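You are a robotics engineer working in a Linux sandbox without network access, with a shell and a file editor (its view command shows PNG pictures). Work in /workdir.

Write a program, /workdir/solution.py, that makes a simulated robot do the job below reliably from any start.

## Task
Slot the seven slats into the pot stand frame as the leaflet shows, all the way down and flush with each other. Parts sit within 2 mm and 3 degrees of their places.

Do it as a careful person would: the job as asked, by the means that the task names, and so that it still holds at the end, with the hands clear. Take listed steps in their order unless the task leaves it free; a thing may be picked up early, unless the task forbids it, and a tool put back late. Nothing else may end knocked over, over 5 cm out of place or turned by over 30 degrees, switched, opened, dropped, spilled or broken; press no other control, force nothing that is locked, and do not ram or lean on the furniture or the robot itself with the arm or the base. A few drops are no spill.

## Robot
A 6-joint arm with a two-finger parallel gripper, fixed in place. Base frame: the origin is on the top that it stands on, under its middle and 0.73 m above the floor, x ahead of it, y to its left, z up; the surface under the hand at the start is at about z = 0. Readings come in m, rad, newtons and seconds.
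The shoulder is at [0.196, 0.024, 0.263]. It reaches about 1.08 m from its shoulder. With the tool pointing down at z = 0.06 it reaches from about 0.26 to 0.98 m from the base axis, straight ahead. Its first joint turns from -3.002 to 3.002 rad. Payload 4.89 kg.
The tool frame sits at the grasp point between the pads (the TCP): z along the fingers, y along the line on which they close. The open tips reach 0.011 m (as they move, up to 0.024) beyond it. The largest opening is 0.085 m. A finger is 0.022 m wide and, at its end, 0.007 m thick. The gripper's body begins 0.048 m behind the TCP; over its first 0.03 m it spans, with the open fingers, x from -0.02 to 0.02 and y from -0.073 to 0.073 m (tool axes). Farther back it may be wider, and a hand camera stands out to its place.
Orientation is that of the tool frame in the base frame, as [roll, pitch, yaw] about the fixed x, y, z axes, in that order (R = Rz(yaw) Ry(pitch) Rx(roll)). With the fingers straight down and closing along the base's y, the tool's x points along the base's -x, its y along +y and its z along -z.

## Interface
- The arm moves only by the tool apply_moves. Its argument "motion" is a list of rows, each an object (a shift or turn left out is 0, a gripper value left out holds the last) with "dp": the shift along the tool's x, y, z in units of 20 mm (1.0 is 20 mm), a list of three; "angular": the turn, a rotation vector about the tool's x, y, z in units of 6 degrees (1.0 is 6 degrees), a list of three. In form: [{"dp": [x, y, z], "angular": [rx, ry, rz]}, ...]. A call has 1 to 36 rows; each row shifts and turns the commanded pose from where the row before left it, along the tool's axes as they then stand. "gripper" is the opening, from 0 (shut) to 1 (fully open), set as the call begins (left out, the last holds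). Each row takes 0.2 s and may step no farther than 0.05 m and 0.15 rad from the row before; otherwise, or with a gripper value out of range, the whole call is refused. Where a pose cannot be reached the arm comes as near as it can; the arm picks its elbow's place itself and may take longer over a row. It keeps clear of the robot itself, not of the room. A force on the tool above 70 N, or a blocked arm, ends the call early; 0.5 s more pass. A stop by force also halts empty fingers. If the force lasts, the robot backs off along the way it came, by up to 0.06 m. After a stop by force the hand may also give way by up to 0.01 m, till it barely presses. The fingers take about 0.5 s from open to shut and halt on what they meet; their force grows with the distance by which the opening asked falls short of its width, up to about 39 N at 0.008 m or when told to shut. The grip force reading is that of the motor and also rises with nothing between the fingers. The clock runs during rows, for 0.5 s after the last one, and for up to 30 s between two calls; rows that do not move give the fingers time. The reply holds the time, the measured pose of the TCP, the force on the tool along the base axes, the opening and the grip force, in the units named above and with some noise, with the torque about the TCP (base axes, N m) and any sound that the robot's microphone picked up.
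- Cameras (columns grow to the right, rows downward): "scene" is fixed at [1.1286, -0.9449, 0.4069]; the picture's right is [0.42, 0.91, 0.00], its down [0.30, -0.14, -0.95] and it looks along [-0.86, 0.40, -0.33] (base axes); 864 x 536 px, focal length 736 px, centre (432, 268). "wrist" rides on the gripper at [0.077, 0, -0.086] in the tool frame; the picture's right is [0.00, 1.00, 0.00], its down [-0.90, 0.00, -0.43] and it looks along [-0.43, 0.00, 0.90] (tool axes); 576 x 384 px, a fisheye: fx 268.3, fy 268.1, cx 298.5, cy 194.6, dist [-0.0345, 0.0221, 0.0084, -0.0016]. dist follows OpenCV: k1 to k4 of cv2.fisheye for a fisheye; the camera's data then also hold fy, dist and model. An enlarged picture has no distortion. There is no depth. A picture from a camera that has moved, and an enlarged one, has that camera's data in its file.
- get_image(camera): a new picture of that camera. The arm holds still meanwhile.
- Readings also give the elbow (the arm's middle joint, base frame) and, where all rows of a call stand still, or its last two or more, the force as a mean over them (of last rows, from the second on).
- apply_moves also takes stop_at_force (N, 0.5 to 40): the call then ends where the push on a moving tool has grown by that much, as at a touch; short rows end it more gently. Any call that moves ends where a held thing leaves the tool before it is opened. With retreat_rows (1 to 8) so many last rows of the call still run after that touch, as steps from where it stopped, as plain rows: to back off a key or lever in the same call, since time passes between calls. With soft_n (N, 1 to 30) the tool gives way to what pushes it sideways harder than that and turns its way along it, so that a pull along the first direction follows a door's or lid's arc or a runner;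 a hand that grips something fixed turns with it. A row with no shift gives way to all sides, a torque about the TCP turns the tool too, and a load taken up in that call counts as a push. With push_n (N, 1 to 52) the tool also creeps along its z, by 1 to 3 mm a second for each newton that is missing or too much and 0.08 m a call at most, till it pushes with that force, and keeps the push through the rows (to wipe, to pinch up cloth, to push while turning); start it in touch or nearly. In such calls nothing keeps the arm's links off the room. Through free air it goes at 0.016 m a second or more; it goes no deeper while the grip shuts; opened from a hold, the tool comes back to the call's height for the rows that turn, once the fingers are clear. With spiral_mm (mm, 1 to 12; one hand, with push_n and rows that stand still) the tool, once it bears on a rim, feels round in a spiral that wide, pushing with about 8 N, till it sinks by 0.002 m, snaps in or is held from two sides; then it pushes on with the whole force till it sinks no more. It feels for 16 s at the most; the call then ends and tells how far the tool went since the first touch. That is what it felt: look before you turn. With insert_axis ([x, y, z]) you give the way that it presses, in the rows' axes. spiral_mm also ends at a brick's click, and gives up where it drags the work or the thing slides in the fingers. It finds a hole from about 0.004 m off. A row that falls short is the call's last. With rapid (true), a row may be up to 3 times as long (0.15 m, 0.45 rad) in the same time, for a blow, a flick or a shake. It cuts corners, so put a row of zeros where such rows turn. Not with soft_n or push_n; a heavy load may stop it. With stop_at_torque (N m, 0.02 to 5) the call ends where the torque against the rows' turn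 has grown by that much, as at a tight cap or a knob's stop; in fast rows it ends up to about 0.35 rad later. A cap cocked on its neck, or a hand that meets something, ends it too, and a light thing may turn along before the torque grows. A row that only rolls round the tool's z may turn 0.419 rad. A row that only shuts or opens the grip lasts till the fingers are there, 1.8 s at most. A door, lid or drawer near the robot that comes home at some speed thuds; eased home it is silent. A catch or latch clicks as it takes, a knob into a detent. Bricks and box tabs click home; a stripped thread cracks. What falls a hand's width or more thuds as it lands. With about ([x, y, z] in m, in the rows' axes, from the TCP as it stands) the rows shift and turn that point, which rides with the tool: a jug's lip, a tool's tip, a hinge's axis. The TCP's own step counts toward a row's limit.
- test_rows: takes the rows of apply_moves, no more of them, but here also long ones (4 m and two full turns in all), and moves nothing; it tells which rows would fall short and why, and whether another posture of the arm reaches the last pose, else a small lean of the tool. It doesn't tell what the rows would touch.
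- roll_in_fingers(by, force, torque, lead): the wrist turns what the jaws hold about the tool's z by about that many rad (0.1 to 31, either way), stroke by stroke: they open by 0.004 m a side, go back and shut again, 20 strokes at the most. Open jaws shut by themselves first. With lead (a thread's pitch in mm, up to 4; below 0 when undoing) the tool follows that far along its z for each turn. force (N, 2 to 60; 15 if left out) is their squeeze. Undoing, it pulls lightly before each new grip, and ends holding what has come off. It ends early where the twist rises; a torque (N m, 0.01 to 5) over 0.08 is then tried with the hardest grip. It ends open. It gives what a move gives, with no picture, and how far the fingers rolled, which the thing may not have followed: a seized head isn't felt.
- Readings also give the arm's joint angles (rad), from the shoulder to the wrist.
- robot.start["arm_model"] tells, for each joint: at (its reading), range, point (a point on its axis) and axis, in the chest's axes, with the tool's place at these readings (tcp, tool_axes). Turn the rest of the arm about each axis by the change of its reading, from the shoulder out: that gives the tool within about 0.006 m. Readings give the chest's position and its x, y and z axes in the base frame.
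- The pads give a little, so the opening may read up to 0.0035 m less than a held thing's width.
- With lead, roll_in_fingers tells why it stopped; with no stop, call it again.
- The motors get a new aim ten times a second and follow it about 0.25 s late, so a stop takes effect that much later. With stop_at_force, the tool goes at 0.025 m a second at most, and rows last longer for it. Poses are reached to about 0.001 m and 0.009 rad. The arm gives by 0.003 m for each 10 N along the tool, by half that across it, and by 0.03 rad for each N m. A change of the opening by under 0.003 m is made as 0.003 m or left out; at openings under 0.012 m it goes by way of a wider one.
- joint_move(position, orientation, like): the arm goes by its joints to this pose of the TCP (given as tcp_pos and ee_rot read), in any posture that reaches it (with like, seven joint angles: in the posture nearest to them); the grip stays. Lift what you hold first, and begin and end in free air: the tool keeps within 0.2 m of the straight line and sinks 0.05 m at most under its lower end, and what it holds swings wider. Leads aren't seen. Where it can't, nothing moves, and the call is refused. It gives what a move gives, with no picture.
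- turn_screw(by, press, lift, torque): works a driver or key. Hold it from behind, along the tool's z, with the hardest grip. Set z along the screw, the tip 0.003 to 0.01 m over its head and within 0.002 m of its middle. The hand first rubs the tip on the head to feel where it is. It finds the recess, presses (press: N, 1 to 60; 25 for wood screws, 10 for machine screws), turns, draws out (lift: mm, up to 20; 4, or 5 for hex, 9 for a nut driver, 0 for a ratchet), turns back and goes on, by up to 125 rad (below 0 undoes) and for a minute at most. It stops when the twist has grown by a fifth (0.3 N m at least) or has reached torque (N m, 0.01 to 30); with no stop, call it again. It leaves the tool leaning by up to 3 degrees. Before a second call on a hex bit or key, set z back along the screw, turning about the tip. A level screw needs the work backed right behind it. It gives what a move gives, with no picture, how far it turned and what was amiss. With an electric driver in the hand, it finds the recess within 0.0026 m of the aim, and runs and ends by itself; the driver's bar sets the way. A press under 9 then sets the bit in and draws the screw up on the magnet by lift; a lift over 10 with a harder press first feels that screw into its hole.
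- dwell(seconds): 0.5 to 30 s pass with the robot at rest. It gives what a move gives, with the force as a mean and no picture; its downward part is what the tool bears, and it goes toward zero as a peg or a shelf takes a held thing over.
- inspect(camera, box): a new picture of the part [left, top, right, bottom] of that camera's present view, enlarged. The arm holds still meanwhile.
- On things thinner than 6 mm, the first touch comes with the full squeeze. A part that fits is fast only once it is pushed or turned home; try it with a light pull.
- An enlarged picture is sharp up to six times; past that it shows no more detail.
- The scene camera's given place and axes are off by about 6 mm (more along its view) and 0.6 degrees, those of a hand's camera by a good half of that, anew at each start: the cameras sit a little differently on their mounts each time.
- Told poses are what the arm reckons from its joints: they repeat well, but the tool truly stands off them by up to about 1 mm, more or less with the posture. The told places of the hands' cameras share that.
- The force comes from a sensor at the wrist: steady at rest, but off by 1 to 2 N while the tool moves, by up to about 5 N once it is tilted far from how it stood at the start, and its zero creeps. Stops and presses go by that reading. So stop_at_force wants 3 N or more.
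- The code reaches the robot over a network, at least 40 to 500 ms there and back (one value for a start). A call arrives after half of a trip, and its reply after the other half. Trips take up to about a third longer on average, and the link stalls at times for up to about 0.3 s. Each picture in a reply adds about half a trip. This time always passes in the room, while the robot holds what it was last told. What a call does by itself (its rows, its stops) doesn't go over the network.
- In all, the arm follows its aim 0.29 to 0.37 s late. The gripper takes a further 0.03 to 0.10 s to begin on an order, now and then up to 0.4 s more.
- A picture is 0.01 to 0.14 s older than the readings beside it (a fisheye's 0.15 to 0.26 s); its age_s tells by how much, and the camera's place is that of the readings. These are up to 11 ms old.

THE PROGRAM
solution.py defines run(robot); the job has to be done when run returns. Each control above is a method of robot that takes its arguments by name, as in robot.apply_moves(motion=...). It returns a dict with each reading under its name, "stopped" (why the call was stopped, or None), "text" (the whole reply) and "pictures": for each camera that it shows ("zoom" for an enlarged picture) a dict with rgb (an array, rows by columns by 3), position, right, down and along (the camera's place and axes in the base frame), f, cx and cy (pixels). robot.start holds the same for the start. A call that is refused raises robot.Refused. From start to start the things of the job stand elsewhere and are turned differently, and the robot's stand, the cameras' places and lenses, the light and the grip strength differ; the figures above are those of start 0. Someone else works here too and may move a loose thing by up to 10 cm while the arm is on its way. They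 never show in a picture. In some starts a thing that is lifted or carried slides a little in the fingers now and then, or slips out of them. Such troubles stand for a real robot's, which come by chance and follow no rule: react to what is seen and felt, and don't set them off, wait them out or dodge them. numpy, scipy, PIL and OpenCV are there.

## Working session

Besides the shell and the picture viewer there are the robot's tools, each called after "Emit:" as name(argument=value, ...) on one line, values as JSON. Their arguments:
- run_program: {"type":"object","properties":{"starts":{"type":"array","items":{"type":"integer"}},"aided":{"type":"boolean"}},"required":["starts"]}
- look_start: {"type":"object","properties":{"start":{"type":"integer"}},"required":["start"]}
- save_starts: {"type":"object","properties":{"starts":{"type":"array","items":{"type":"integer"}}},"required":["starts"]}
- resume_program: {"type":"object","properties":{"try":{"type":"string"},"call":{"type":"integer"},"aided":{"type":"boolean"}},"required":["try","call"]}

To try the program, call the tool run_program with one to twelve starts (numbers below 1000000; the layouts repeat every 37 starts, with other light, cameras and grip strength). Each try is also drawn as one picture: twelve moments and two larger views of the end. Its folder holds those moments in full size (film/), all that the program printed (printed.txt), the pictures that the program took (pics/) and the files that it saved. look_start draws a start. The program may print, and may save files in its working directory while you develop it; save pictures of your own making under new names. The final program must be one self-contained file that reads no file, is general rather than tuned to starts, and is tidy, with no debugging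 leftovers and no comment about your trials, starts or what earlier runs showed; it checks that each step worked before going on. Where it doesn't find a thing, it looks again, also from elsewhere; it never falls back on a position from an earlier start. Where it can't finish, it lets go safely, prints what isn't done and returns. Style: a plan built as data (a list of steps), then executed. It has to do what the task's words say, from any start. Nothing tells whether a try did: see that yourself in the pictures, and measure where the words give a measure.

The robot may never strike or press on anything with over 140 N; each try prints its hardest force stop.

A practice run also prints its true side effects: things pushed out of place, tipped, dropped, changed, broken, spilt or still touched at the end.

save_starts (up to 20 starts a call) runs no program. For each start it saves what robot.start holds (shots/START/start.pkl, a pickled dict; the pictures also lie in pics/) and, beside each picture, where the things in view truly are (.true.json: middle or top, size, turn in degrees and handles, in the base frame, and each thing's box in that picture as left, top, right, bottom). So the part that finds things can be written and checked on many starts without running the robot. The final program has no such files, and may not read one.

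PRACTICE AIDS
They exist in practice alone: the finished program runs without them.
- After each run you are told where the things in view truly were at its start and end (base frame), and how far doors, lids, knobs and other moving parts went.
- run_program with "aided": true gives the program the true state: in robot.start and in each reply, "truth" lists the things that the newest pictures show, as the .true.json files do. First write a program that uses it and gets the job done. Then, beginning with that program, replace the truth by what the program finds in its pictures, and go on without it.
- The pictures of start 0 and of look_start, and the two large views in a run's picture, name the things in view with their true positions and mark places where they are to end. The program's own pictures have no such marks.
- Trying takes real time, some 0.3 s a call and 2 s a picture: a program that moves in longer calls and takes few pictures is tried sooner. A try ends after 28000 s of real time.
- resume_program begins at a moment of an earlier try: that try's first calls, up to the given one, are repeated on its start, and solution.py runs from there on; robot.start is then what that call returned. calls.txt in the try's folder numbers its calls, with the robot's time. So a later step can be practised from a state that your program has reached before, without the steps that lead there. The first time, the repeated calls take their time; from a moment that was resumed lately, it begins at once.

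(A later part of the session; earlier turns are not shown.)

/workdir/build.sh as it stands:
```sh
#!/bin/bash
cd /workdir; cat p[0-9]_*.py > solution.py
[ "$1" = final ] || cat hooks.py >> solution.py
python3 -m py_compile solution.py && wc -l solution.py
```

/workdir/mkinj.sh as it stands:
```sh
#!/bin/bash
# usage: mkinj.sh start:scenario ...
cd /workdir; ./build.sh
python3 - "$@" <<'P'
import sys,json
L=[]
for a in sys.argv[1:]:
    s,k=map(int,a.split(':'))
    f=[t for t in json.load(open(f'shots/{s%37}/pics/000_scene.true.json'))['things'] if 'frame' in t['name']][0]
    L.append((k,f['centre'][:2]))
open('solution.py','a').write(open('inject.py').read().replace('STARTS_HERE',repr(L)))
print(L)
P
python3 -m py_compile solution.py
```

```bash
cd /workdir && sed -n 321,600p p4_job.py
```

```text
        self.last_at, self.grip = on_table(self.hand.pose @ self.grip), None

    def release(self, gap=9 * MM):
        self.slat_left()
        self.hand.set_opening(self.hand.opening + gap)

    # ---- a slat that has fallen

    def way_out(self, seat, slat):
        """A short level shift of the slat over bare mat, after which the fingers have room at it."""
        free = self.free_share(seat, slat)
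        body = patch((0, LENGTH[seat.size] / 2 / MM), (0, cross_section(slat)[0] / 2 / MM))

        def merit(shift):
            rooms = sorted(finger_room(free, slat, shift + [along, 0]) for along in teeth(seat.size))
            blocked = 1 - min(free(body + share * shift) for share in (0.25, 0.5, 0.75, 1))
            return np.mean(rooms[-2:]) - 4 * blocked - np.linalg.norm(shift) / 0.5

        best = max((length * np.array([np.cos(angle), np.sin(angle)]) for length in np.arange(20, 91, 10) * MM
                    for angle in np.arange(0, 360, 15) * DEG), key=merit)
        if merit(best) < 0.2:
            raise Trouble("the slat is hemmed in")
        return on_table(slat)[:3, :2] @ best

    def drag_clear(self, seat, slat):
        """Draw the slat out into the open with the shut finger tips on top of it."""
        hand = self.hand
        shift = self.way_out(seat, slat)
        top = carry(as_it_lies(slat), [0, 0, cross_section(slat)[1] / 2])
        goal = hand.reaching(top, slat[:3, 0], tip_reach(0))
        hand.go(raised(goal, 20 * MM), opening=0, settle=2)
        hand.move(raised(goal, -8 * MM), step=1.5 * MM, touch=4)
        hand.slide([0 * shift] * 3 + [shift / 30] * 30, 4)
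        self.last_at = on_table(moved_to(slat, hand.pose[:3, 3]))

    def can_turn_over(self, size, place, spare):
        """Whether the arm can raise a slat and swing well round it, that much farther out than the place."""
        place = make_pose(spare * self.hand.outward(place[:3, 3])) @ place
        one_way, other_way = (raising(place, size, side * 55 * DEG) for side in (-1, 1))
        return self.hand.can_move(at_height(one_way[0], LOW), *one_way, *other_way[::-1])

    def find_clearing(self, size):
        """A place on bare mat, far from tall things, where the arm can stand a slat on end."""
        hand, top = self.hand, self.table_map()
        bare, ground = top.distances(bare_mat(top)), top.distances(open_ground(top, self.frame))
        under_slat, under_hand = (np.linspace((a, 0), (b, 0), 12) for a, b in ((-0.08, 0.09), (-0.05, 0.18)))

        def room(place):
            return min(top.values(bare, place, under_slat).min() / 0.06,
                       top.values(ground, place, under_hand).min() / 0.14)

        bearings = hand.polar(self.frame[:3, 3])[1] + np.arange(-50, 51, 2) * DEG
        places = [max((level_pose(*hand.point_at(radius, bearing, HEIGHT / 2), bearing + yaw)
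                       for bearing in bearings), key=room)
                  for radius in np.arange(0.46, 0.65, 0.02) for yaw in np.arange(-60, 31, 15) * DEG]
        for place in sorted(places, key=room, reverse=True):
            if room(place) > 0.4 and all(self.can_turn_over(size, place, spare) for spare in (-15 * MM, 15 * MM)):
                return place
        raise Trouble("there is no free place to lay the slat")

    def in_clearing(self, slat):
        return self.clearing is not None and close(
            same_way(as_it_lies(slat), self.clearing), self.clearing, 20 * MM, 8 * DEG)

    def turn_over(self, seat, slat):
        """A quarter turn toward upright: stand the slat on end, take its other faces, lay it down."""
        hand = self.hand
        lying = on_table(same_way(slat, self.clearing))
        swing = -np.copysign(np.pi / 2, slat[:3, 2] @ lying[:3, 1])
        grasp = lying @ end_grip(seat.size)
        hand.go(at_height(backed_off(grasp, 25 * MM), LOW), opening=HEIGHT + 14 * MM)
        hand.go(backed_off(grasp, 25 * MM), settle=2, touch=8)
        hand.toward(grasp, step=3 * MM, touch=5)
        if not close(hand.pose, grasp, 3 * MM, 2 * DEG):
            raise Trouble("the fingers met something at the slat's end")
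        self.close_on(lying)
        hand.go(*raising(lying, seat.size, -swing / 2), step=12 * MM, settle=3)
        self.lower()
        self.release(25 * MM)
        pivot = make_pose(lying[:3, 3])
        hand.go(*[pivot @ level_pose(0, 0, 0, share * swing) @ inverse(pivot) @ hand.aim
                  for share in np.linspace(0, 1, 19)[1:]], settle=3)
        hand.set_opening(0)
        if not hand.holding:
            raise Trouble("the slat did not stay standing")
        self.grip = inverse(end_grip(seat.size)) @ HALF_TURN
        hand.go(*raising(lying, seat.size, swing / 2)[::-1], step=12 * MM, settle=2)
        self.lower()
        self.release()
        hand.go(backed_off(hand.aim, 25 * MM), step=5 * MM)
        self.rise()
        hand.go(hand.facing(at_height(lying, LOW)[:3, 3]))

    def fetch(self, seat):
        """Get such a slat into the hand, upright and by its middle. False if it is in its seat."""
        for _ in range(7):
            slat = self.find_slat(seat)
            if sits_in(slat, seat_pose(self.frame, seat)):
                return False
            if self.in_clearing(slat) and not stands_upright(slat):
                self.turn_over(seat, slat)
                continue
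            along = next((along for along in self.grasp_points(seat, slat)[:3] if self.pick(seat, slat, along)), None)
            if along is None:
                self.drag_clear(seat, slat)
            elif abs(along) < MM and stands_upright(slat):
                return True
            else:
                self.clearing = self.find_clearing(seat.size)
                self.bring(self.clearing)
                self.lower()
                self.release()
        raise Trouble("the slat could not be set upright")

    # ---- slotting a slat in

    def sight_seat(self, seat):
        """Hover over the seat and measure both it and the held slat. Gives the slat's goal."""
        hand = self.hand
        goal = self.holding_at(at_height(seat_pose(self.frame, seat), HOVER))
        hand.go(goal, step=5 * MM, touch=5, settle=3)
        view = hand.look(WIDE_BOX)
        held = fit_part([view], seat.size, seat.colour, hand.pose @ self.grip, IN_HAND)
        if not held.sound_in_front:
            raise Trouble("the slat has shifted in the fingers")
        frame = fit_part([view], "frame", "brown", self.frame,
                         hidden=self.seated_solids() + placed_solids(seat.size, held.pose))
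        if not frame.sound:
            raise Trouble("the frame is no longer where it was")
        self.settle_frame(frame.pose)
        self.grip = inverse(hand.pose) @ held.pose
        return same_way(seat_pose(frame.pose, seat), held.pose)

    def line_up(self, seat, target):
        """Bring the slat over the target. The arm's steps are coarse, so its misses are averaged out."""
        hand = self.hand
        goal = target @ inverse(self.grip)
        ends = np.array([[-1, 0, 0], [1, 0, 0]]) * LENGTH[seat.size] / 2 - [0, 0, HEIGHT / 2]
        hand.toward(goal, step=4 * MM, touch=5, settle=2)
        for count in range(2, 7):
            miss = inverse(hand.pose) @ goal
            aim = nudged(hand.aim, np.append(miss[:3, 3], turn_of(miss)) / count)
            hand.move(raised(nudged(aim, [2 * MM, 2 * MM, 0, 0, 0, 1.5 * DEG]), 2 * MM), aim, settle=2)
            off = carry(inverse(target) @ hand.pose @ self.grip, ends) - ends
            if np.abs(off[:, :2]).max() < (0.3 + 0.1 * count) * MM:
                return

    def insert(self, seat):
        """Lower the held slat into its pockets, as deep as the fingers can follow, and let go."""
        hand = self.hand
        self.bring(seat_pose(self.frame, seat))
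        for _ in range(4):
            home = self.sight_seat(seat)
            self.line_up(seat, raised(home, ENTRY[seat.size] + 3 * MM))
            lowest = (home @ inverse(self.grip))[2, 3]
            if seat.size == "short":
                lowest = max(lowest, POCKET_FLOOR + HEIGHT + finger_drop(hand.pose, THICK))
            hand.move(raised(hand.aim, lowest - hand.pose[2, 3]), step=MM, touch=8, settle=1)
            if hand.pose[2, 3] > lowest + SPARE[seat.size]:
                hand.work_down(6, 1.2 * MM)
            if hand.pose[2, 3] < lowest + SPARE[seat.size]:
                self.release(7 * MM)
                return
            hand.go(raised(hand.aim, CARRIED - (hand.pose @ self.grip)[2, 3]), step=3 * MM)
        raise Trouble("the slat does not go into its pockets")

    def press(self, seat, along, force):
        """Press on the seated slat with shut fingers. Gives how far it stands proud there."""
        hand = self.hand
        home = seat_pose(self.frame, seat)
        goal = tool_pose(carry(home, [along, 0, HEIGHT / 2 + tip_reach(0)]), yaw_of(same_way(home, hand.aim)))
        self.rise(goal[2, 3] + 18 * MM)
        hand.go(raised(goal, 18 * MM), opening=0, settle=2)
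        hand.move(raised(goal, -12 * MM), step=1.5 * MM, touch=force)
        return hand.pose[2, 3] - goal[2, 3]

    def press_home(self, seat):
        """Press the slat's middle, and if that is not enough, harder and at both ends as well."""
        end = LENGTH[seat.size] / 2 - 11 * MM
        for points, force, allowed in (([0], 12, MM), ([-end, end, 0], 22, 1.4 * MM)):
            proud = [self.press(seat, along, force) for along in points]
            if all(-3 * MM < height < allowed for height in proud):
                return
        raise Trouble("the slat is not all the way down")

    def seen_in_seat(self, view, seat):
        top = np.array([[x, 0, HEIGHT / 2] for x in np.linspace(-0.47, 0.47, 40) * LENGTH[seat.size]])
        if seat.size == "long":
            top = top[np.abs(top[:, :1] - NOTCHES["long"]).min(axis=1) > NOTCH / 2 + 2 * MM]
        points = carry(seat_pose(self.frame, seat), top)
        clear = sample(view.clear, view.project(points)) > 0.5
        return clear.any() and view.layer_at(seat.colour, points[clear]).mean() > 0.6

    def place(self, seat):
        if self.fetch(seat):
            self.insert(seat)
        self.press_home(seat)
        self.rise(0.09)
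        self.hand.move(opening=FULL_OPENING, settle=4)
        if not self.seen_in_seat(self.hand.look(WIDE_BOX), seat):
            raise Trouble("the slat is not in its seat")
        self.filled.append(seat)
        self.last_at = None

    def check_stand(self):
        """See that every slat is still in its seat, and lift the hand clear."""
        hand = self.hand
        hand.go(self.over_frame(0.14, hand.twist(hand.aim)), opening=FULL_OPENING, settle=3)
        view = hand.look(WIDE_BOX)
        if not all(self.seen_in_seat(view, seat) for seat in self.filled):
            raise Trouble("a slat is not in its seat")
        self.rise(SURVEY)

    # ---- when something goes wrong

    def withdraw(self):
        """Set down what the hand holds, where it came from if possible, and lift the hand clear."""
        hand = self.hand
        if hand.holding:
            with contextlib.suppress(Trouble):
                self.rise(hand.aim[2, 3] + CARRIED - (hand.pose @ self.grip)[2, 3])
                self.bring(self.origin)
        if hand.holding:
            self.lower()
            self.release()
        if self.grip is not None:
            self.slat_left()
        self.rise()
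        if self.frame is not None:
            hand.go(self.over_frame(hand.aim[2, 3], hand.twist(hand.aim)), opening=FULL_OPENING)

    def take_stock(self):
        """Start afresh from an empty hand and a new look at the table."""
        self.withdraw()
        self.find_frame()
        self.survey()


# ------------------------------------------------------------------ the plan

Step = namedtuple("Step", "name action arguments", defaults=[()])

PLAN = [
    Step("find the frame", Job.find_frame),
    Step("measure the frame", Job.calibrate),
    Step("slot in the long red slat", Job.place, [Seat("long", "red", 0)]),
    Step("slot in the first long pale slat", Job.place, [Seat("long", "pale", PITCH)]),
    Step("slot in the second long pale slat", Job.place, [Seat("long", "pale", -PITCH)]),
    Step("slot in the first short pale slat", Job.place, [Seat("short", "pale", PITCH / 2)]),
    Step("slot in the second short pale slat", Job.place, [Seat("short", "pale", -PITCH / 2)]),
    Step("slot in the first short red slat", Job.place, [Seat("short", "red", 1.5 * PITCH)]),
    Step("slot in the second short red slat", Job.place, [Seat("short", "red", -1.5 * PITCH)]),
    Step("check the finished stand", Job.check_stand),
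]
ATTEMPTS = 6


def carry_out(job, step, refusal):
    """Do one step, taking stock and trying again when it goes wrong. True if it worked."""
    for attempt in range(ATTEMPTS):
        try:
            if attempt:
                job.take_stock()
            step.action(job, *step.arguments)
            return True
        except (Trouble, refusal) as trouble:
            print(f"{step.name}: {trouble}")
    return False


def run(robot):
    job = Job(robot)
    for number, step in enumerate(PLAN):
        if not carry_out(job, step, robot.Refused):
            with contextlib.suppress(Trouble, robot.Refused):
                job.withdraw()
            print("Not done:", "; ".join(left.name for left in PLAN[number:]))
            return
    print("All seven slats are in the frame, pressed home and flush.")
```

```bash
cd /workdir && ./mkinj.sh 3:0 9:2 14:1 19:3 && cat hooks.py | head -80
```

```text
1433 solution.py
[(0, [0.197, -0.713]), (2, [0.365, -0.681]), (1, [0.382, -0.665]), (3, [0.225, -0.747])]


# ---- development hooks (not in the final file)
import pickle, sys, traceback
np.set_printoptions(suppress=True,precision=2,linewidth=200)
_LOG=open('log.txt','w'); _REC=[]
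def _log(*a): print(*a,file=_LOG); _LOG.flush()
def _p6(T): return np.r_[T[:3,3]*1000,np.degrees(Rotation.from_matrix(T[:3,:3]).as_euler('xyz'))]
_print=print
def print(*a,**k):
    if 'file' not in k: _print('>>',*a,file=_LOG)
    if a and a[0] in ('miss','above','proud','seen','dbg'): return
    _print(*a,**k)
def _who(n=2): return sys._getframe(n).f_code.co_name
_N=[0]
_move=Hand.move
def move(self,*g,**k):
    try: ok=_move(self,*g,**k)
    except Trouble:
        _log(f"  #{_CALL[0]} SLIP",_who(),_who(3),_p6(self.pose),self.reading['stopped']); raise
    r=self.reading; _N[0]+=1
    e=''
    if g: d=inverse(g[-1])@self.pose; e=np.r_[d[:3,3]*1000,turn_of(d)/DEG]
    t=r['text'].split('\n'); extra=[x[:90] for x in t if not any(x.startswith(w) for w in ('clock','tcp_pos','ee_rot','ft_force','moment','width','finger_force','joint','elbow','chest','mean'))]; extra=[x for x in extra if not x.startswith('stopped in row') or 'force on' not in x]
    _log(f"  #{_CALL[0]} {r['clock']:.1f} {_who(3) if _who() in ('go','toward','set_opening') else _who()} z={r['tcp_pos'][2]*1000:.1f} lean={np.linalg.norm(lean_of(self.pose))/DEG:.0f} err",e,'F',r['ft_force'],'M',r['moment'],'w',round(r['width']*1000,1),'' if ok else 'NOT-THERE',extra or '')
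    return ok
Hand.move=move
_vi=View.__init__
def vi(self,picture,pose,blockers=()):
    _vi(self,picture,pose,blockers); self.n=len(_REC)
    pic={k:v for k,v in picture.items() if k!='rgb'}
    _REC.append(dict(pic=pic,jpg=cv2.imencode('.png',np.asarray(picture['rgb'])[...,::-1])[1],pose=pose,blockers=blockers,fits=[],who=_who(3)))
View.__init__=vi
_look=Hand.look
def look(self,box=None):
    v=_look(self,box); _REC[v.n].update(tool=self.pose,opening=self.opening,who=_who(),truth=_TRUTH[0]); _log('  view',v.n,_who(),_who(3)); return v
Hand.look=look
_fit=fit_part
def fit_part(views,shape,colour,guess,*a,**k):
    f=_fit(views,shape,colour,guess,*a,**k)
    for v in views: _REC[v.n]['fits'].append((shape,colour,guess,a,k,f.pose,f.support))
    _log('    fit',_who(),shape,colour,'sup %.2f'%f.support,f.sides,'n',sum(len(e.points) for e in f.edges),'at',_p6(f.pose),'chg',_p6(inverse(guess)@f.pose))
    return f
_fm=fit_mount
def fit_mount(views,frame):
    m,f=_fm(views,frame); _log('  mount',_p6(m),'frame',_p6(f))
    for v in views: _REC[v.n]['pose']=v.pose
    return m,f
_sp=slat_places
def slat_places(top,size,colour,*a,**k):
    o=_sp(top,size,colour,*a,**k); _log('    places',size,colour,[(round(s,2),*[int(x) for x in _p6(p)[[0,1,5]]]) for s,p in o]); return o
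class _Spy:
    def __init__(s,r): s.r=r; s.start=r.start; s.Refused=r.Refused; s.last={}; s.calls=0
    def __getattr__(s,n):
        f=getattr(s.r,n)
        def g(**k):
            o=f(**k); s.calls+=1; _CALL[0]=s.calls
            if n=='test_rows': _log('  test',o['text'][:200])
            if n in('inspect','get_image'):
                _TRUTH[0]=o.get('truth')
                for t in (o.get('truth') or []):
                    if 'slat' in t['name'] or 'frame' in t['name']:
                        key=(t['name'],tuple(t['centre']),t['yaw'],t['tilt'])
                        if key not in s.last: _log('      TRUE',t['name'],[round(x*1000) for x in t['centre']],t['yaw'],t['tilt'],t['foot_top_z'])
                        s.last[key]=1
            return o
        return g
_CALL=[0]; _TRUTH=[None]
def _wrap(name,show):
    f=getattr(Job,name)
    def g(self,*a,**k):
        _log('=',name,*[_p6(x) if isinstance(x,np.ndarray) and x.shape==(4,4) else x for x in a],k or '')
        o=f(self,*a,**k); _log('= ->',name,show(self,o)); return o
    setattr(Job,name,g)
_wrap('press',lambda s,o:'proud %.1f'%(o/MM))
for _n in ('look_closely','find_clearing'): _wrap(_n,lambda s,o:None if o is None else _p6(o))
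for _n in ('pick','turn_over','drag_clear','insert','place'): _wrap(_n,lambda s,o:o)
_wrap('grasp_points',lambda s,o:np.array(o)/MM)
_wd=Hand.slide
def _slide(self,*a): _wd(self,*a); _log('  slide',_p6(self.pose),self.reading['ft_force'],self.reading['stopped'])
```

Emit:
run_program(starts=[3,9,14,19], aided=true)

```text
start 3: the program ran to its end; ended at 238 s after 153 calls; force stops 0; side effects: none; picture: runs/024_start3/film.png
truly, at the start (base frame, m): pot stand frame middle [0.197, -0.713, 0.01], turned 133.0 degrees; long pale slat middle [0.504, -0.7, 0.01], turned 177.0 degrees; long red slat middle [0.395, -0.85, 0.01], turned -133.0 degrees; long pale slat middle [0.408, -0.528, 0.01], turned 153.0 degrees; short red slat middle [0.106, -0.517, 0.01], turned 61.0 degrees; short pale slat middle [0.158, -0.556, 0.01], turned -120.0 degrees; short pale slat middle [0.27, -0.561, 0.01], turned -117.0 degrees; short red slat middle [0.345, -0.618, 0.01], turned -112.0 degrees; blue network plug middle [0.075, -0.326, 0.007], turned -135.0 degrees
truly, at the end (base frame, m): pot stand frame middle [0.198, -0.713, 0.01], turned 133.0 degrees; long pale slat middle [0.504, -0.7, 0.01], turned 177.0 degrees; long red slat middle [0.198, -0.713, 0.018], turned -47.0 degrees; long pale slat middle [0.134, -0.771, 0.01], turned 132.0 degrees; short red slat middle [0.106, -0.517, 0.01], turned 61.0 degrees; short pale slat middle [0.158, -0.556, 0.01], turned -120.0 degrees; short pale slat middle [0.27, -0.561, 0.01], turned -117.0 degrees; short red slat middle [0.345, -0.618, 0.01], turned -112.0 degrees; pot stand leaflet middle [0.047, -0.855, 0.133], turned 136.0 degrees
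slot in the long red slat: injected drop
slot in the first long pale slat: injected drop
slot in the first long pale slat: the frame was not found
slot in the first long pale slat: the frame was not found
slot in the first long pale slat: the frame was not found
slot in the first long pale slat: the frame was not found
slot in the first long pale slat: the frame was not found
Not done: slot in the first long pale slat; slot in the second long pale slat; slot in the first short pale slat; slot in the second short pale slat; slot in the first short red slat; slot in the second short red slat; check the finished stand

start 9: the program ran to its end; ended at 730 s after 364 calls; force stops 0; side effects: none; picture: runs/024_start9/film.png
truly, at the start (base frame, m): pot stand frame middle [0.365, -0.681, 0.01], turned 50.0 degrees; long pale slat middle [0.606, -0.652, 0.01], turned 113.0 degrees; long red slat middle [0.47, -0.795, 0.01], turned -103.0 degrees; long pale slat middle [0.526, -0.863, 0.01], turned -138.0 degrees; short red slat middle [0.525, -0.513, 0.01], turned 165.0 degrees; short pale slat middle [0.219, -0.601, 0.01], turned -116.0 degrees; short pale slat middle [0.275, -0.447, 0.01], turned 31.0 degrees; short red slat middle [0.409, -0.515, 0.01], turned 143.0 degrees; pot stand leaflet middle [0.143, -0.792, 0.133], turned 134.0 degrees; wiring chart middle [-0.229, -0.455, 0.133], turned 135.0 degrees
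truly, at the end (base frame, m): pot stand frame middle [0.365, -0.682, 0.01], turned 50.0 degrees; long pale slat middle [0.338, -0.66, 0.018], turned 50.0 degrees; long red slat middle [0.366, -0.683, 0.018], turned -130.0 degrees; long pale slat middle [0.393, -0.706, 0.018], turned -130.0 degrees; short red slat middle [0.331, -0.724, 0.018], turned 140.0 degrees; short pale slat middle [0.354, -0.696, 0.018], turned -40.0 degrees; short pale slat middle [0.377, -0.669, 0.018], turned 140.0 degrees; short red slat middle [0.4, -0.641, 0.018], turned 140.0 degrees; pot stand leaflet middle [0.143, -0.792, 0.133], turned 134.0 degrees; yellow network plug middle [0.134, -0.423, 0.007], turned -135.0 degrees; blue network plug middle [0.216, -0.326, 0.007], turned -135.0 degrees
slot in the long red slat: the slat is no longer where it was
slot in the long red slat: injected drop
slot in the first long pale slat: injected drop
slot in the first short pale slat: injected drop
slot in the first short pale slat: the slat slipped out of the fingers
slot in the first short red slat: injected drop
All seven slats are in the frame, pressed home and flush.

start 14: the program ran to its end; ended at 1304 s after 678 calls; force stops 0; side effects: none; picture: runs/024_start14/film.png
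truly, at the start (base frame, m): pot stand frame middle [0.382, -0.665, 0.01], turned 135.0 degrees; long pale slat middle [0.508, -0.812, 0.01], turned -132.0 degrees; long red slat middle [0.51, -0.719, 0.01], turned -128.0 degrees; long pale slat middle [0.604, -0.809, 0.01], turned -135.0 degrees; short red slat middle [0.297, -0.748, 0.01], turned -45.0 degrees; short pale slat middle [0.242, -0.546, 0.01], turned -49.0 degrees; short pale slat middle [0.347, -0.358, 0.01], turned -125.0 degrees; short red slat middle [0.524, -0.546, 0.01], turned 147.0 degrees; blue network plug middle [0.216, -0.326, 0.007], turned -135.0 degrees; black round plug middle [0.111, -0.281, 0.007], turned -135.0 degrees
truly, at the end (base frame, m): pot stand frame middle [0.382, -0.665, 0.01], turned 135.0 degrees; long pale slat middle [0.508, -0.812, 0.01], turned -132.0 degrees; long red slat middle [0.49, -0.447, 0.006], turned -31.0 degrees; long pale slat middle [0.604, -0.809, 0.01], turned -135.0 degrees; short red slat middle [0.297, -0.748, 0.01], turned -45.0 degrees; short pale slat middle [0.242, -0.546, 0.01], turned -49.0 degrees; short pale slat middle [0.347, -0.358, 0.01], turned -125.0 degrees; short red slat middle [0.524, -0.546, 0.01], turned 147.0 degrees; pot stand leaflet middle [0.174, -0.821, 0.133], turned 132.0 degrees; yellow network plug middle [0.134, -0.422, 0.007], turned -135.0 degrees; blue network plug middle [0.216, -0.326, 0.007], turned -135.0 degrees
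slot in the long red slat: injected drop
slot in the long red slat: the slat could not be set upright
slot in the long red slat: the slat could not be set upright
slot in the long red slat: the slat could not be set upright
slot in the long red slat: the slat could not be set upright
slot in the long red slat: the slat could not be set upright
Not done: slot in the long red slat; slot in the first long pale slat; slot in the second long pale slat; slot in the first short pale slat; slot in the second short pale slat; slot in the first short red slat; slot in the second short red slat; check the finished stand

start 19: the program ran to its end; ended at 1037 s after 454 calls; force stops 0; side effects: none; picture: runs/024_start19/film.png
truly, at the start (base frame, m): pot stand frame middle [0.225, -0.747, 0.01], turned -35.0 degrees; long pale slat middle [0.405, -0.835, 0.01], turned -127.0 degrees; long red slat middle [0.377, -0.8, 0.01], turned -136.0 degrees; long pale slat middle [0.442, -0.871, 0.01], turned -132.0 degrees; short red slat middle [0.372, -0.541, 0.01], turned 51.0 degrees; short pale slat middle [0.101, -0.601, 0.01], turned -107.0 degrees; short pale slat middle [0.258, -0.509, 0.01], turned 171.0 degrees; short red slat middle [0.489, -0.638, 0.01], turned 24.0 degrees; pot stand leaflet middle [0.078, -0.913, 0.133], turned 135.0 degrees; wiring chart middle [-0.335, -0.491, 0.133], turned 135.0 degrees
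truly, at the end (base frame, m): pot stand frame middle [0.223, -0.75, 0.01], turned -34.0 degrees; long pale slat middle [0.204, -0.78, 0.018], turned -34.0 degrees; long red slat middle [0.224, -0.75, 0.018], turned -34.0 degrees; long pale slat middle [0.243, -0.72, 0.018], turned -34.0 degrees; short red slat middle [0.179, -0.72, 0.018], turned 56.0 degrees; short pale slat middle [0.239, -0.76, 0.018], turned -124.0 degrees; short pale slat middle [0.209, -0.74, 0.018], turned 56.0 degrees; short red slat middle [0.268, -0.78, 0.018], turned -124.0 degrees; pot stand leaflet middle [0.078, -0.913, 0.133], turned 135.0 degrees; yellow network plug middle [0.028, -0.458, 0.007], turned -135.0 degrees
slot in the long red slat: the slat is no longer where it was
slot in the long red slat: injected drop
slot in the second long pale slat: injected drop
slot in the second short pale slat: injected drop
slot in the second short pale slat: the slat slipped out of the fingers
slot in the second short red slat: injected drop
All seven slats are in the frame, pressed home and flush.
```

```bash
cd /workdir && grep -n "INJECT" runs/024_start3/log.txt; n=$(grep -n "INJECT 1" runs/024_start3/log.txt | cut -d: -f1); sed -n "$n,+45p" runs/024_start3/log.txt | cut -c1-260
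```

```text
75:INJECT 0 (0, 0, 35, 0)
182:INJECT 1 (0, 85, 0, 0)
INJECT 1 (0, 85, 0, 0)
  #83 156.8 _insert z=73.2 lean=0 err  F [0.2, 0.0, 0.6] M [0.0, 0.03, -0.01] w 50.0  
  #84 158.1 _insert z=73.2 lean=0 err  F [0.1, -0.2, 0.3] M [0.03, 0.01, -0.01] w 50.0  
  #85 159.6 _insert z=73.2 lean=0 err  F [0.1, -0.1, 0.4] M [0.02, 0.02, -0.01] w 0.0  
>> slot in the first long pale slat: injected drop
  #86 161.0 rise z=109.6 lean=0 err [ 0.01  0.21  0.4   0.21 -0.   -0.17] F [-0.6, -0.6, 0.5] M [0.08, -0.09, -0.02] w 0.0  
  #87 162.3 withdraw z=109.8 lean=0 err [ 0.19 -0.13  0.2   0.09  0.29 -0.3 ] F [-0.1, -0.4, 0.8] M [0.06, -0.04, -0.03] w 85.1  
  #88 164.8 rise z=239.3 lean=0 err [ 0.4  -0.19  0.7   0.03  0.29 -0.18] F [0.0, -0.6, -0.1] M [0.08, -0.01, -0.03] w 85.1  
  test every row is in reach
  #90 167.2 spot_frame z=238.8 lean=0 err [ 0.19 -0.29  1.2   0.15  0.17 -0.18] F [-0.3, -0.1, 0.4] M [0.02, -0.05, -0.02] w 85.1  
      TRUE long pale slat [134, -771, 10] 132.0 0 [0.0, 0.02]
  view 22 spot_frame find_frame
    fit spot_frame frame brown sup 0.79 [1.  1.  1.  0.2] n 120 at [ 196.93 -712.6     9.07    0.      0.    132.48] chg [ 3.   -5.68 -0.93  0.    0.    0.48]
  test every row is in reach
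  #93 170.1 climb z=338.7 lean=0 err [ 0.41  0.16  1.3   0.15  0.17 -0.18] F [0.0, -0.2, -0.1] M [0.02, 0.0, -0.03] w 85.1  
  test every row is in reach
  #96 174.0 spot_frame z=339.4 lean=0 err [-0.14  0.18  0.6   0.09  0.17 -0.35] F [0.0, -0.2, 0.2] M [0.03, -0.03, -0.02] w 85.1  
  view 24 spot_frame <genexpr>
    fit spot_frame frame brown sup 0.77 [1.   1.   1.   0.19] n 91 at [ 197.22 -712.5     8.88    0.      0.    132.42] chg [-1.18 -3.41 -1.12  0.    0.    0.42]
  test every row is in reach
  #99 177.1 spot_frame z=338.8 lean=0 err [ 0.37  0.35  1.2   0.09  0.11 -0.18] F [0.5, -0.2, 0.4] M [0.02, 0.05, -0.01] w 85.1  
  view 25 spot_frame <genexpr>
    fit spot_frame frame brown sup 0.78 [1.   1.   1.   0.19] n 93 at [ 197.34 -712.52    8.71    0.      0.    132.45] chg [ 0.56 -4.03 -1.29  0.    0.    0.45]
>> slot in the first long pale slat: the frame was not found
  #101 178.8 withdraw z=338.8 lean=0 err [ 0.37  0.35  1.2   0.09  0.11 -0.18] F [0.7, 0.0, 0.6] M [-0.02, 0.08, -0.02] w 85.1  
  test every row is in reach
  #103 181.8 spot_frame z=239.3 lean=0 err [-0.24  0.34  0.7   0.09  0.11 -0.18] F [-0.1, -0.5, 1.3] M [0.07, -0.02, 0.0] w 85.1  
  view 26 spot_frame find_frame
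    fit spot_frame frame brown sup 0.79 [1.  1.  1.  0.2] n 119 at [ 197.47 -712.87    9.13    0.      0.    132.45] chg [ 2.44 -5.9  -0.87  0.    0.    0.45]
  test every row is in reach
  #106 184.8 climb z=339.1 lean=0 err [ 0.08  0.3   0.9   0.09  0.11 -0.18] F [0.0, -0.5, -0.1] M [0.07, -0.01, -0.03] w 85.1  
  test every row is in reach
  #109 188.8 spot_frame z=339.2 lean=0 err [-0.1  -0.02  0.8   0.09  0.11 -0.35] F [0.4, -0.5, 0.3] M [0.09, 0.02, 0.0] w 85.1  
  view 28 spot_frame <genexpr>
    fit spot_frame frame brown sup 0.77 [1.   1.   1.   0.13] n 90 at [ 197.64 -712.52    8.85    0.      0.    132.46] chg [-1.47 -3.71 -1.15  0.    0.    0.46]
  test every row is in reach
  #112 191.9 spot_frame z=338.8 lean=0 err [ 0.11  0.1   1.2   0.09  0.06 -0.18] F [0.0, 0.1, 0.2] M [0.0, 0.0, 0.0] w 85.1  
  view 29 spot_frame <genexpr>
    fit spot_frame frame brown sup 0.79 [1.   1.   1.   0.19] n 93 at [ 197.55 -712.51    8.93    0.      0.    132.43] chg [ 0.43 -4.19 -1.07  0.    0.    0.43]
>> slot in the first long pale slat: the frame was not found
  #114 193.6 withdraw z=338.8 lean=0 err [ 0.11  0.1   1.2   0.09  0.06 -0.18] F [0.1, 0.1, 0.2] M [0.0, 0.01, -0.01] w 85.1  
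  test every row is in reach
  #116 196.6 spot_frame z=239.2 lean=0 err [ 0.33  0.04  0.8   0.09  0.06 -0.18] F [0.1, -0.6, 0.4] M [0.09, -0.01, -0.01] w 85.1  
  view 30 spot_frame find_frame
    fit spot_frame frame brown sup 0.79 [1.  1.  1.  0.2] n 120 at [ 197.66 -712.67    9.17    0.      0.    132.46] chg [ 2.25 -1.93 -0.83  0.    0.    0.46]
  test every row is in reach
```

```bash
cd /workdir && n=$(grep -n "INJECT 0" runs/024_start14/log.txt | cut -d: -f1); sed -n "$n,+190p" runs/024_start14/log.txt | grep -v "fit fit_loose\|<lambda>\|<listcomp>" | cut -c1-220
```

```text
INJECT 0 (60, 0, 10, 0)
  #33 63.6 _insert z=72.8 lean=0 err  F [-0.1, 0.4, 0.2] M [-0.05, -0.03, 0.02] w 49.6  
  #34 65.1 _insert z=72.8 lean=0 err  F [-0.1, 0.4, -0.1] M [-0.05, -0.03, 0.01] w 49.6  
  #35 66.6 _insert z=72.7 lean=0 err  F [-0.2, 0.4, 0.1] M [-0.05, -0.03, 0.01] w 0.0  
>> slot in the long red slat: injected drop
  #36 68.1 rise z=110.4 lean=0 err [-0.05 -0.11 -0.4  -0.03 -0.11 -0.02] F [0.2, 0.4, -0.5] M [-0.05, 0.03, 0.0] w 0.0  
  #37 69.6 withdraw z=110.3 lean=0 err [ 0.39 -0.43 -0.3  -0.09  0.11  0.03] F [-0.3, 0.9, 0.3] M [-0.13, -0.06, 0.0] w 85.2  
  #38 72.3 rise z=240.0 lean=0 err [ 0.61 -0.1   0.   -0.09 -0.    0.03] F [0.1, 0.7, -0.6] M [-0.1, -0.02, 0.0] w 85.2  
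  test every row is in reach
  #40 75.0 spot_frame z=239.8 lean=0 err [ 0.39 -0.44  0.2  -0.09  0.   -0.05] F [0.0, 0.8, 0.1] M [-0.1, 0.0, 0.0] w 85.2  
      TRUE long red slat [348, -617, 21] -29.0 90 [0.0, 0.043]
  view 11 spot_frame find_frame
    fit spot_frame frame brown sup 0.96 [1.   0.84 1.   1.  ] n 146 at [ 381.74 -664.39    9.75    0.      0.    134.93] chg [ 0.2  -0.04 -0.25  0.    0.   -1.07]
  #42 80.7 survey z=240.1 lean=0 err [-0.54  0.   -0.1   0.09 -0.   -0.12] F [-0.4, 0.6, 0.1] M [-0.1, -0.06, 0.0] w 85.2  
  view 12 survey take_stock
  #44 85.7 survey z=239.7 lean=0 err [ 0.36 -0.54  0.3  -0.09 -0.    0.17] F [-0.1, 0.6, -0.1] M [-0.08, -0.02, 0.01] w 85.2  
  view 13 survey take_stock
  #46 90.7 survey z=240.1 lean=0 err [ 0.1   0.11 -0.1  -0.21 -0.11  0.17] F [-0.4, 1.1, 0.0] M [-0.15, -0.06, 0.02] w 85.2  
  view 14 survey take_stock
= look_closely Seat(size='long', colour='red', offset=0) [ 339.22 -621.64   10.      0.      0.    144.9 ] True 
  #48 96.1 travel z=109.8 lean=0 err [ 0.76 -0.12  0.2  -0.09 -0.11 -0.23] F [0.4, 0.8, 0.0] M [-0.11, 0.05, 0.01] w 85.2  
  view 15 look_along look_closely
  #50 97.5 rise z=109.9 lean=0 err [ 0.76 -0.12  0.1  -0.09 -0.11 -0.23] F [0.2, 0.8, -0.1] M [-0.09, 0.04, 0.0] w 85.2  
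  #51 99.6 travel z=110.2 lean=0 err [ 0.53 -0.54 -0.2  -0.09 -0.11 -0.23] F [-0.4, 0.2, 0.0] M [-0.02, -0.07, -0.01] w 85.2  
  view 16 look_along look_closely
    places long red [(0.74, 349, -615, 147), (0.13, 309, -665, 44), (0.12, 271, -641, 75), (0.11, 293, -655, 63), (0.1, 321, -679, 56), (0.08, 235, -733, 159)]
    places long red [(0.41, 343, -613, 147), (0.12, 277, -645, 79), (0.12, 319, -667, 31), (0.1, 301, -663, 75), (0.09, 353, -695, 44), (0.09, 329, -683, 67)]
    places long red [(0.09, 283, -649, 88), (0.09, 327, -667, 24), (0.09, 339, -613, 151), (0.07, 399, -567, 44), (0.07, 341, -681, 39), (0.06, 423, -579, 63)]
    places long red [(0.74, 349, -615, 147), (0.13, 309, -665, 44), (0.12, 271, -641, 75), (0.11, 293, -655, 63), (0.1, 321, -679, 56), (0.06, 335, -691, 48)]
    places long red [(0.41, 343, -613, 147), (0.12, 277, -645, 79), (0.12, 319, -667, 31), (0.1, 301, -663, 75), (0.09, 353, -695, 44), (0.09, 329, -683, 67)]
    places long red [(0.09, 283, -649, 88), (0.09, 327, -667, 24), (0.09, 339, -613, 151), (0.07, 399, -567, 44), (0.07, 341, -681, 39), (0.06, 423, -579, 63)]
= -> look_closely [ 347.98 -616.47   21.19   90.19  -10.73  151.15]
= grasp_points Seat(size='long', colour='red', offset=0) [ 347.98 -616.47   21.19   90.19  -10.73  151.15] 
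= -> grasp_points [  0. -36. -71.  71.  36.]
= pick Seat(size='long', colour='red', offset=0) [ 347.98 -616.47   21.19   90.19  -10.73  151.15] 0.0 
  #53 108.9 pick z=69.1 lean=0 err [ 0.3  -0.4  -0.58 -0.21 -0.    0.17] F [-0.2, 0.8, 0.4] M [-0.11, -0.03, 0.01] w 28.4  
  view 17 pick g
    fit pick long red sup 0.95 [1.   0.5  0.95 1.  ] n 186 at [ 348.09 -616.56   21.02   90.21  -10.73  151.03] chg [-0.17 -0.14 -0.03 -0.   -0.12  0.  ]
  #55 111.5 pick z=42.8 lean=0 err [-0.34 -0.77  0.15  0.11 -0.11  0.23] F [-0.4, 0.3, 0.1] M [-0.03, -0.04, 0.0] w 28.4  
  #56 112.8 close_on z=42.8 lean=0 err  F [-0.3, 0.2, 0.3] M [-0.03, -0.04, 0.0] w 20.0  
  #57 114.3 rise z=82.8 lean=0 err [-0.07 -0.69 -0.03  0.11 -0.11  0.23] F [-0.4, 0.7, -0.7] M [-0.1, -0.05, -0.01] w 20.0  
= -> pick True
= find_clearing long 
  test every row is in reach
  test every row is in reach
= -> find_clearing [ 475.49 -432.67   10.      0.      0.    -31.15]
  #60 120.5 travel z=71.6 lean=11 err [ 0.34 -0.31 -0.38 -0.22 -0.16 -0.06] F [-0.7, -0.2, 0.5] M [0.05, -0.08, 0.02] w 20.0  
  #61 126.2 lower z=27.1 lean=11 err [-0.19 -1.03 -6.42 -0.22 -0.16 -0.06] F [-0.8, 1.2, 1.3] M [-0.13, -0.12, 0.02] w 20.0 NOT-THERE 
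  #62 127.5 release z=27.0 lean=11 err  F [-0.6, 0.8, 0.6] M [-0.09, -0.08, 0.02] w 28.8  
= look_closely Seat(size='long', colour='red', offset=0) [ 474.18 -432.99   10.      0.      0.    148.95] True 
  #63 129.6 rise z=109.9 lean=11 err [ 0.53  0.86  0.   -0.03  0.24 -0.06] F [-0.2, 0.5, -0.3] M [-0.07, -0.01, 0.0] w 28.8  
  #64 131.9 travel z=110.6 lean=0 err [-0.42  0.84 -0.6   0.09  0.    0.04] F [-0.5, 0.9, 0.1] M [-0.12, -0.05, 0.0] w 84.8  
      TRUE long red slat [474, -433, 6] -31.0 90 [0.0, 0.012]
  view 18 look_along look_closely
  #66 134.3 travel z=110.4 lean=0 err [ 0.22  0.73 -0.4   0.09  0.    0.04] F [-0.3, 0.4, -0.5] M [-0.04, -0.03, 0.0] w 84.8  
  view 19 look_along look_closely
    places long red [(0.98, 474, -436, 147), (0.25, 474, -472, 115), (0.25, 448, -456, 115), (0.25, 542, -514, 115), (0.22, 510, -494, 115), (0.13, 528, -550, 147)]
    places long red [(0.59, 468, -432, 147), (0.25, 448, -458, 120), (0.21, 476, -476, 120), (0.2, 506, -494, 120), (0.19, 532, -508, 115), (0.05, 494, -480, 115)]
    places long red [(0.19, 446, -456, 120), (0.16, 500, -490, 120), (0.15, 474, -474, 120), (0.11, 462, -428, 147), (0.05, 520, -500, 115), (0.01, 464, -458, 115)]
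    places long red [(0.98, 474, -436, 147), (0.25, 474, -472, 115), (0.25, 448, -456, 115), (0.25, 542, -514, 115), (0.22, 510, -494, 115), (0.13, 528, -550, 147)]
    places long red [(0.59, 468, -432, 147), (0.25, 448, -458, 120), (0.21, 476, -476, 120), (0.2, 506, -494, 120), (0.19, 532, -508, 115), (0.05, 494, -480, 115)]
    places long red [(0.19, 446, -456, 120), (0.16, 500, -490, 120), (0.15, 474, -474, 120), (0.11, 462, -428, 147), (0.05, 520, -500, 115), (0.01, 464, -458, 115)]
= -> look_closely [ 474.1  -432.38    8.98   81.15    0.03  148.9 ]
= grasp_points Seat(size='long', colour='red', offset=0) [ 474.1  -432.38    8.98   81.15    0.03  148.9 ] 
= -> grasp_points [  0. -36.  36. -71.  71.]
= pick Seat(size='long', colour='red', offset=0) [ 474.1  -432.38    8.98   81.15    0.03  148.9 ] 0.0 
  #68 144.3 pick z=57.0 lean=0 err [-0.09  0.89 -0.69  0.09 -0.   -0.01] F [-0.6, 0.6, 0.5] M [-0.09, -0.1, -0.01] w 29.2  
  view 20 pick g
    fit pick long red sup 0.90 [1.   1.   0.98 0.99] n 192 at [ 474.06 -432.32    6.84   81.15    0.02  148.8 ] chg [ 0.07 -2.12 -0.3   0.   -0.1   0.  ]
  #70 147.1 pick z=31.1 lean=0 err [-0.07  0.66 -0.48  0.18 -0.   -0.12] F [0.0, 0.3, -0.1] M [-0.03, 0.01, -0.01] w 29.2  
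  #71 148.3 close_on z=31.1 lean=0 err  F [-0.2, 0.6, -0.2] M [-0.09, -0.03, 0.01] w 20.0  
  #72 149.8 rise z=69.4 lean=0 err [ 0.17  0.87 -0.28  0.18 -0.   -0.12] F [-0.6, 0.8, -0.4] M [-0.1, -0.08, -0.01] w 20.0  
= -> pick True
= find_clearing long 
  test every row is in reach
  test every row is in reach
= -> find_clearing [ 475.49 -432.67   10.      0.      0.    -31.15]
  #75 151.7 travel z=72.5 lean=0 err [-0.68  0.56 -0.38  0.09 -0.02 -0.06] F [-0.5, 0.8, -0.7] M [-0.11, -0.05, -0.01] w 20.0  
  #76 157.1 lower z=31.3 lean=0 err [ -0.41   0.99 -12.17   0.09  -0.02  -0.06] F [-0.3, 0.6, 0.1] M [-0.07, -0.06, 0.02] w 20.0 NOT-THERE 
  #77 158.3 release z=31.2 lean=0 err  F [-0.4, 0.5, -0.2] M [-0.07, -0.04, 0.02] w 28.8  
= look_closely Seat(size='long', colour='red', offset=0) [ 476.35 -432.07   10.      0.      0.    148.91] True 
  #78 160.4 rise z=109.6 lean=0 err [-0.    0.    0.4   0.09 -0.02 -0.06] F [-0.2, 0.9, -0.4] M [-0.12, -0.03, -0.01] w 28.8  
  #79 162.3 travel z=109.5 lean=0 err [-0.03 -0.14  0.5   0.09  0.    0.  ] F [-0.2, 1.1, -0.2] M [-0.16, -0.03, 0.0] w 85.2  
      TRUE long red slat [477, -432, 6] -31.0 90 [0.0, 0.012]
  view 21 look_along look_closely
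  #81 164.7 travel z=109.9 lean=0 err [ 0.25 -0.35  0.1   0.09  0.    0.  ] F [-0.6, 0.6, -0.1] M [-0.08, -0.09, 0.0] w 85.2  
  view 22 look_along look_closely
    places long red [(0.98, 474, -434, 147), (0.26, 452, -458, 115), (0.25, 476, -474, 115), (0.23, 540, -514, 115), (0.21, 512, -496, 115), (0.14, 528, -550, 147)]
    places long red [(0.58, 470, -432, 147), (0.22, 446, -458, 120), (0.21, 506, -492, 115), (0.2, 474, -472, 115), (0.2, 532, -508, 115), (0.06, 488, -484, 115)]
    places long red [(0.2, 448, -458, 120), (0.15, 478, -476, 120), (0.15, 504, -492, 120), (0.12, 466, -428, 147), (0.05, 520, -502, 115), (0.04, 466, -462, 115)]
    places long red [(0.98, 474, -434, 147), (0.26, 452, -458, 115), (0.25, 476, -474, 115), (0.23, 540, -514, 115), (0.21, 512, -496, 115), (0.14, 528, -550, 147)]
    places long red [(0.58, 470, -432, 147), (0.22, 446, -458, 120), (0.21, 506, -492, 115), (0.2, 474, -472, 115), (0.2, 532, -508, 115), (0.06, 488, -484, 115)]
    places long red [(0.2, 448, -458, 120), (0.15, 478, -476, 120), (0.15, 504, -492, 120), (0.12, 466, -428, 147), (0.05, 520, -502, 115), (0.04, 466, -462, 115)]
= -> look_closely [ 476.7  -431.61    9.95   80.33   -0.18  148.79]
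= grasp_points Seat(size='long', colour='red', offset=0) [ 476.7  -431.61    9.95   80.33   -0.18  148.79] 
= -> grasp_points [  0. -36.  36. -71.  71.]
= pick Seat(size='long', colour='red', offset=0) [ 476.7  -431.61    9.95   80.33   -0.18  148.79] 0.0 
  #83 174.8 pick z=56.6 lean=0 err [ 0.6  -0.69  0.68  0.09 -0.   -0.12] F [-0.4, 0.5, -0.1] M [-0.07, -0.04, 0.03] w 29.2  
  view 23 pick g
    fit pick long red sup 0.89 [1. 1. 1. 1.] n 192 at [ 476.5  -431.52    7.16   80.33   -0.19  148.73] chg [ 0.21 -2.75 -0.49 -0.   -0.06  0.  ]
  #85 177.4 pick z=32.3 lean=0 err [ 0.21 -0.35  0.65  0.18 -0.   -0.31] F [-0.2, 0.4, 0.5] M [-0.05, -0.01, 0.01] w 29.2  
  #86 178.7 close_on z=32.3 lean=0 err  F [-0.5, 0.4, 0.2] M [-0.05, -0.06, 0.02] w 20.0  
  #87 180.2 rise z=70.1 lean=0 err [ 0.07 -0.38  0.75  0.18  0.11  0.21] F [0.0, 0.7, -0.8] M [-0.1, -0.01, 0.01] w 20.0  
= -> pick True
= find_clearing long 
  test every row is in reach
  test every row is in reach
= -> find_clearing [ 475.49 -432.67   10.      0.      0.    -31.15]
  #90 182.0 travel z=72.2 lean=0 err [ 0.12 -0.28  0.16  0.15  0.19 -0.06] F [-0.3, 0.4, -0.1] M [-0.05, -0.02, 0.0] w 20.0  
  #91 187.2 lower z=32.1 lean=0 err [ -0.3    0.07 -12.94   0.15   0.19  -0.06] F [-1.1, 1.4, 3.4] M [0.07, 0.13, 0.0] w 20.0 NOT-THERE 
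  #92 188.5 release z=32.0 lean=0 err  F [-0.1, 0.3, -0.1] M [-0.04, 0.0, -0.01] w 28.8  
= look_closely Seat(size='long', colour='red', offset=0) [ 475.65 -432.76   10.      0.      0.    148.91] True 
  #93 190.6 rise z=110.7 lean=0 err [ 0.31 -0.07 -0.7   0.15  0.19 -0.06] F [-0.4, 1.0, -0.7] M [-0.13, -0.04, 0.0] w 28.8  
  #94 192.4 travel z=110.2 lean=0 err [ 0.83 -0.08 -0.2   0.15 -0.   -0.  ] F [-0.1, 1.1, -0.2] M [-0.14, 0.0, 0.0] w 84.8  
      TRUE long red slat [476, -433, 6] -31.0 90 [0.0, 0.012]
  view 24 look_along look_closely
  #96 194.9 travel z=109.6 lean=0 err [ 0.48 -0.16  0.4   0.15 -0.   -0.  ] F [-0.2, 0.2, -0.3] M [-0.02, -0.04, -0.01] w 84.8  
  view 25 look_along look_closely
    places long red [(0.99, 475, -436, 147), (0.27, 449, -456, 115), (0.26, 475, -472, 115), (0.24, 541, -514, 115), (0.22, 511, -496, 115), (0.13, 529, -548, 147)]
    places long red [(0.57, 469, -432, 147), (0.25, 447, -458, 120), (0.2, 531, -508, 115), (0.2, 505, -492, 115), (0.19, 479, -478, 120), (0.08, 465, -466, 115)]
    places long red [(0.2, 447, -458, 120), (0.16, 503, -492, 120), (0.16, 475, -474, 120), (0.11, 465, -428, 147), (0.05, 519, -502, 115), (0.01, 493, -476, 115)]
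    places long red [(0.99, 475, -436, 147), (0.27, 449, -456, 115), (0.26, 475, -472, 115), (0.24, 541, -514, 115), (0.22, 511, -496, 115), (0.13, 529, -548, 147)]
    places long red [(0.57, 469, -432, 147), (0.25, 447, -458, 120), (0.2, 531, -508, 115), (0.2, 505, -492, 115), (0.19, 479, -478, 120), (0.08, 465, -466, 115)]
    places long red [(0.2, 447, -458, 120), (0.16, 503, -492, 120), (0.16, 475, -474, 120), (0.11, 465, -428, 147), (0.05, 519, -502, 115), (0.01, 493, -476, 115)]
= -> look_closely [ 475.54 -432.43    9.91   80.98   -0.25  148.83]
= grasp_points Seat(size='long', colour='red', offset=0) [ 475.54 -432.43    9.91   80.98   -0.25  148.83] 
= -> grasp_points [  0. -36.  36. -71.  71.]
```

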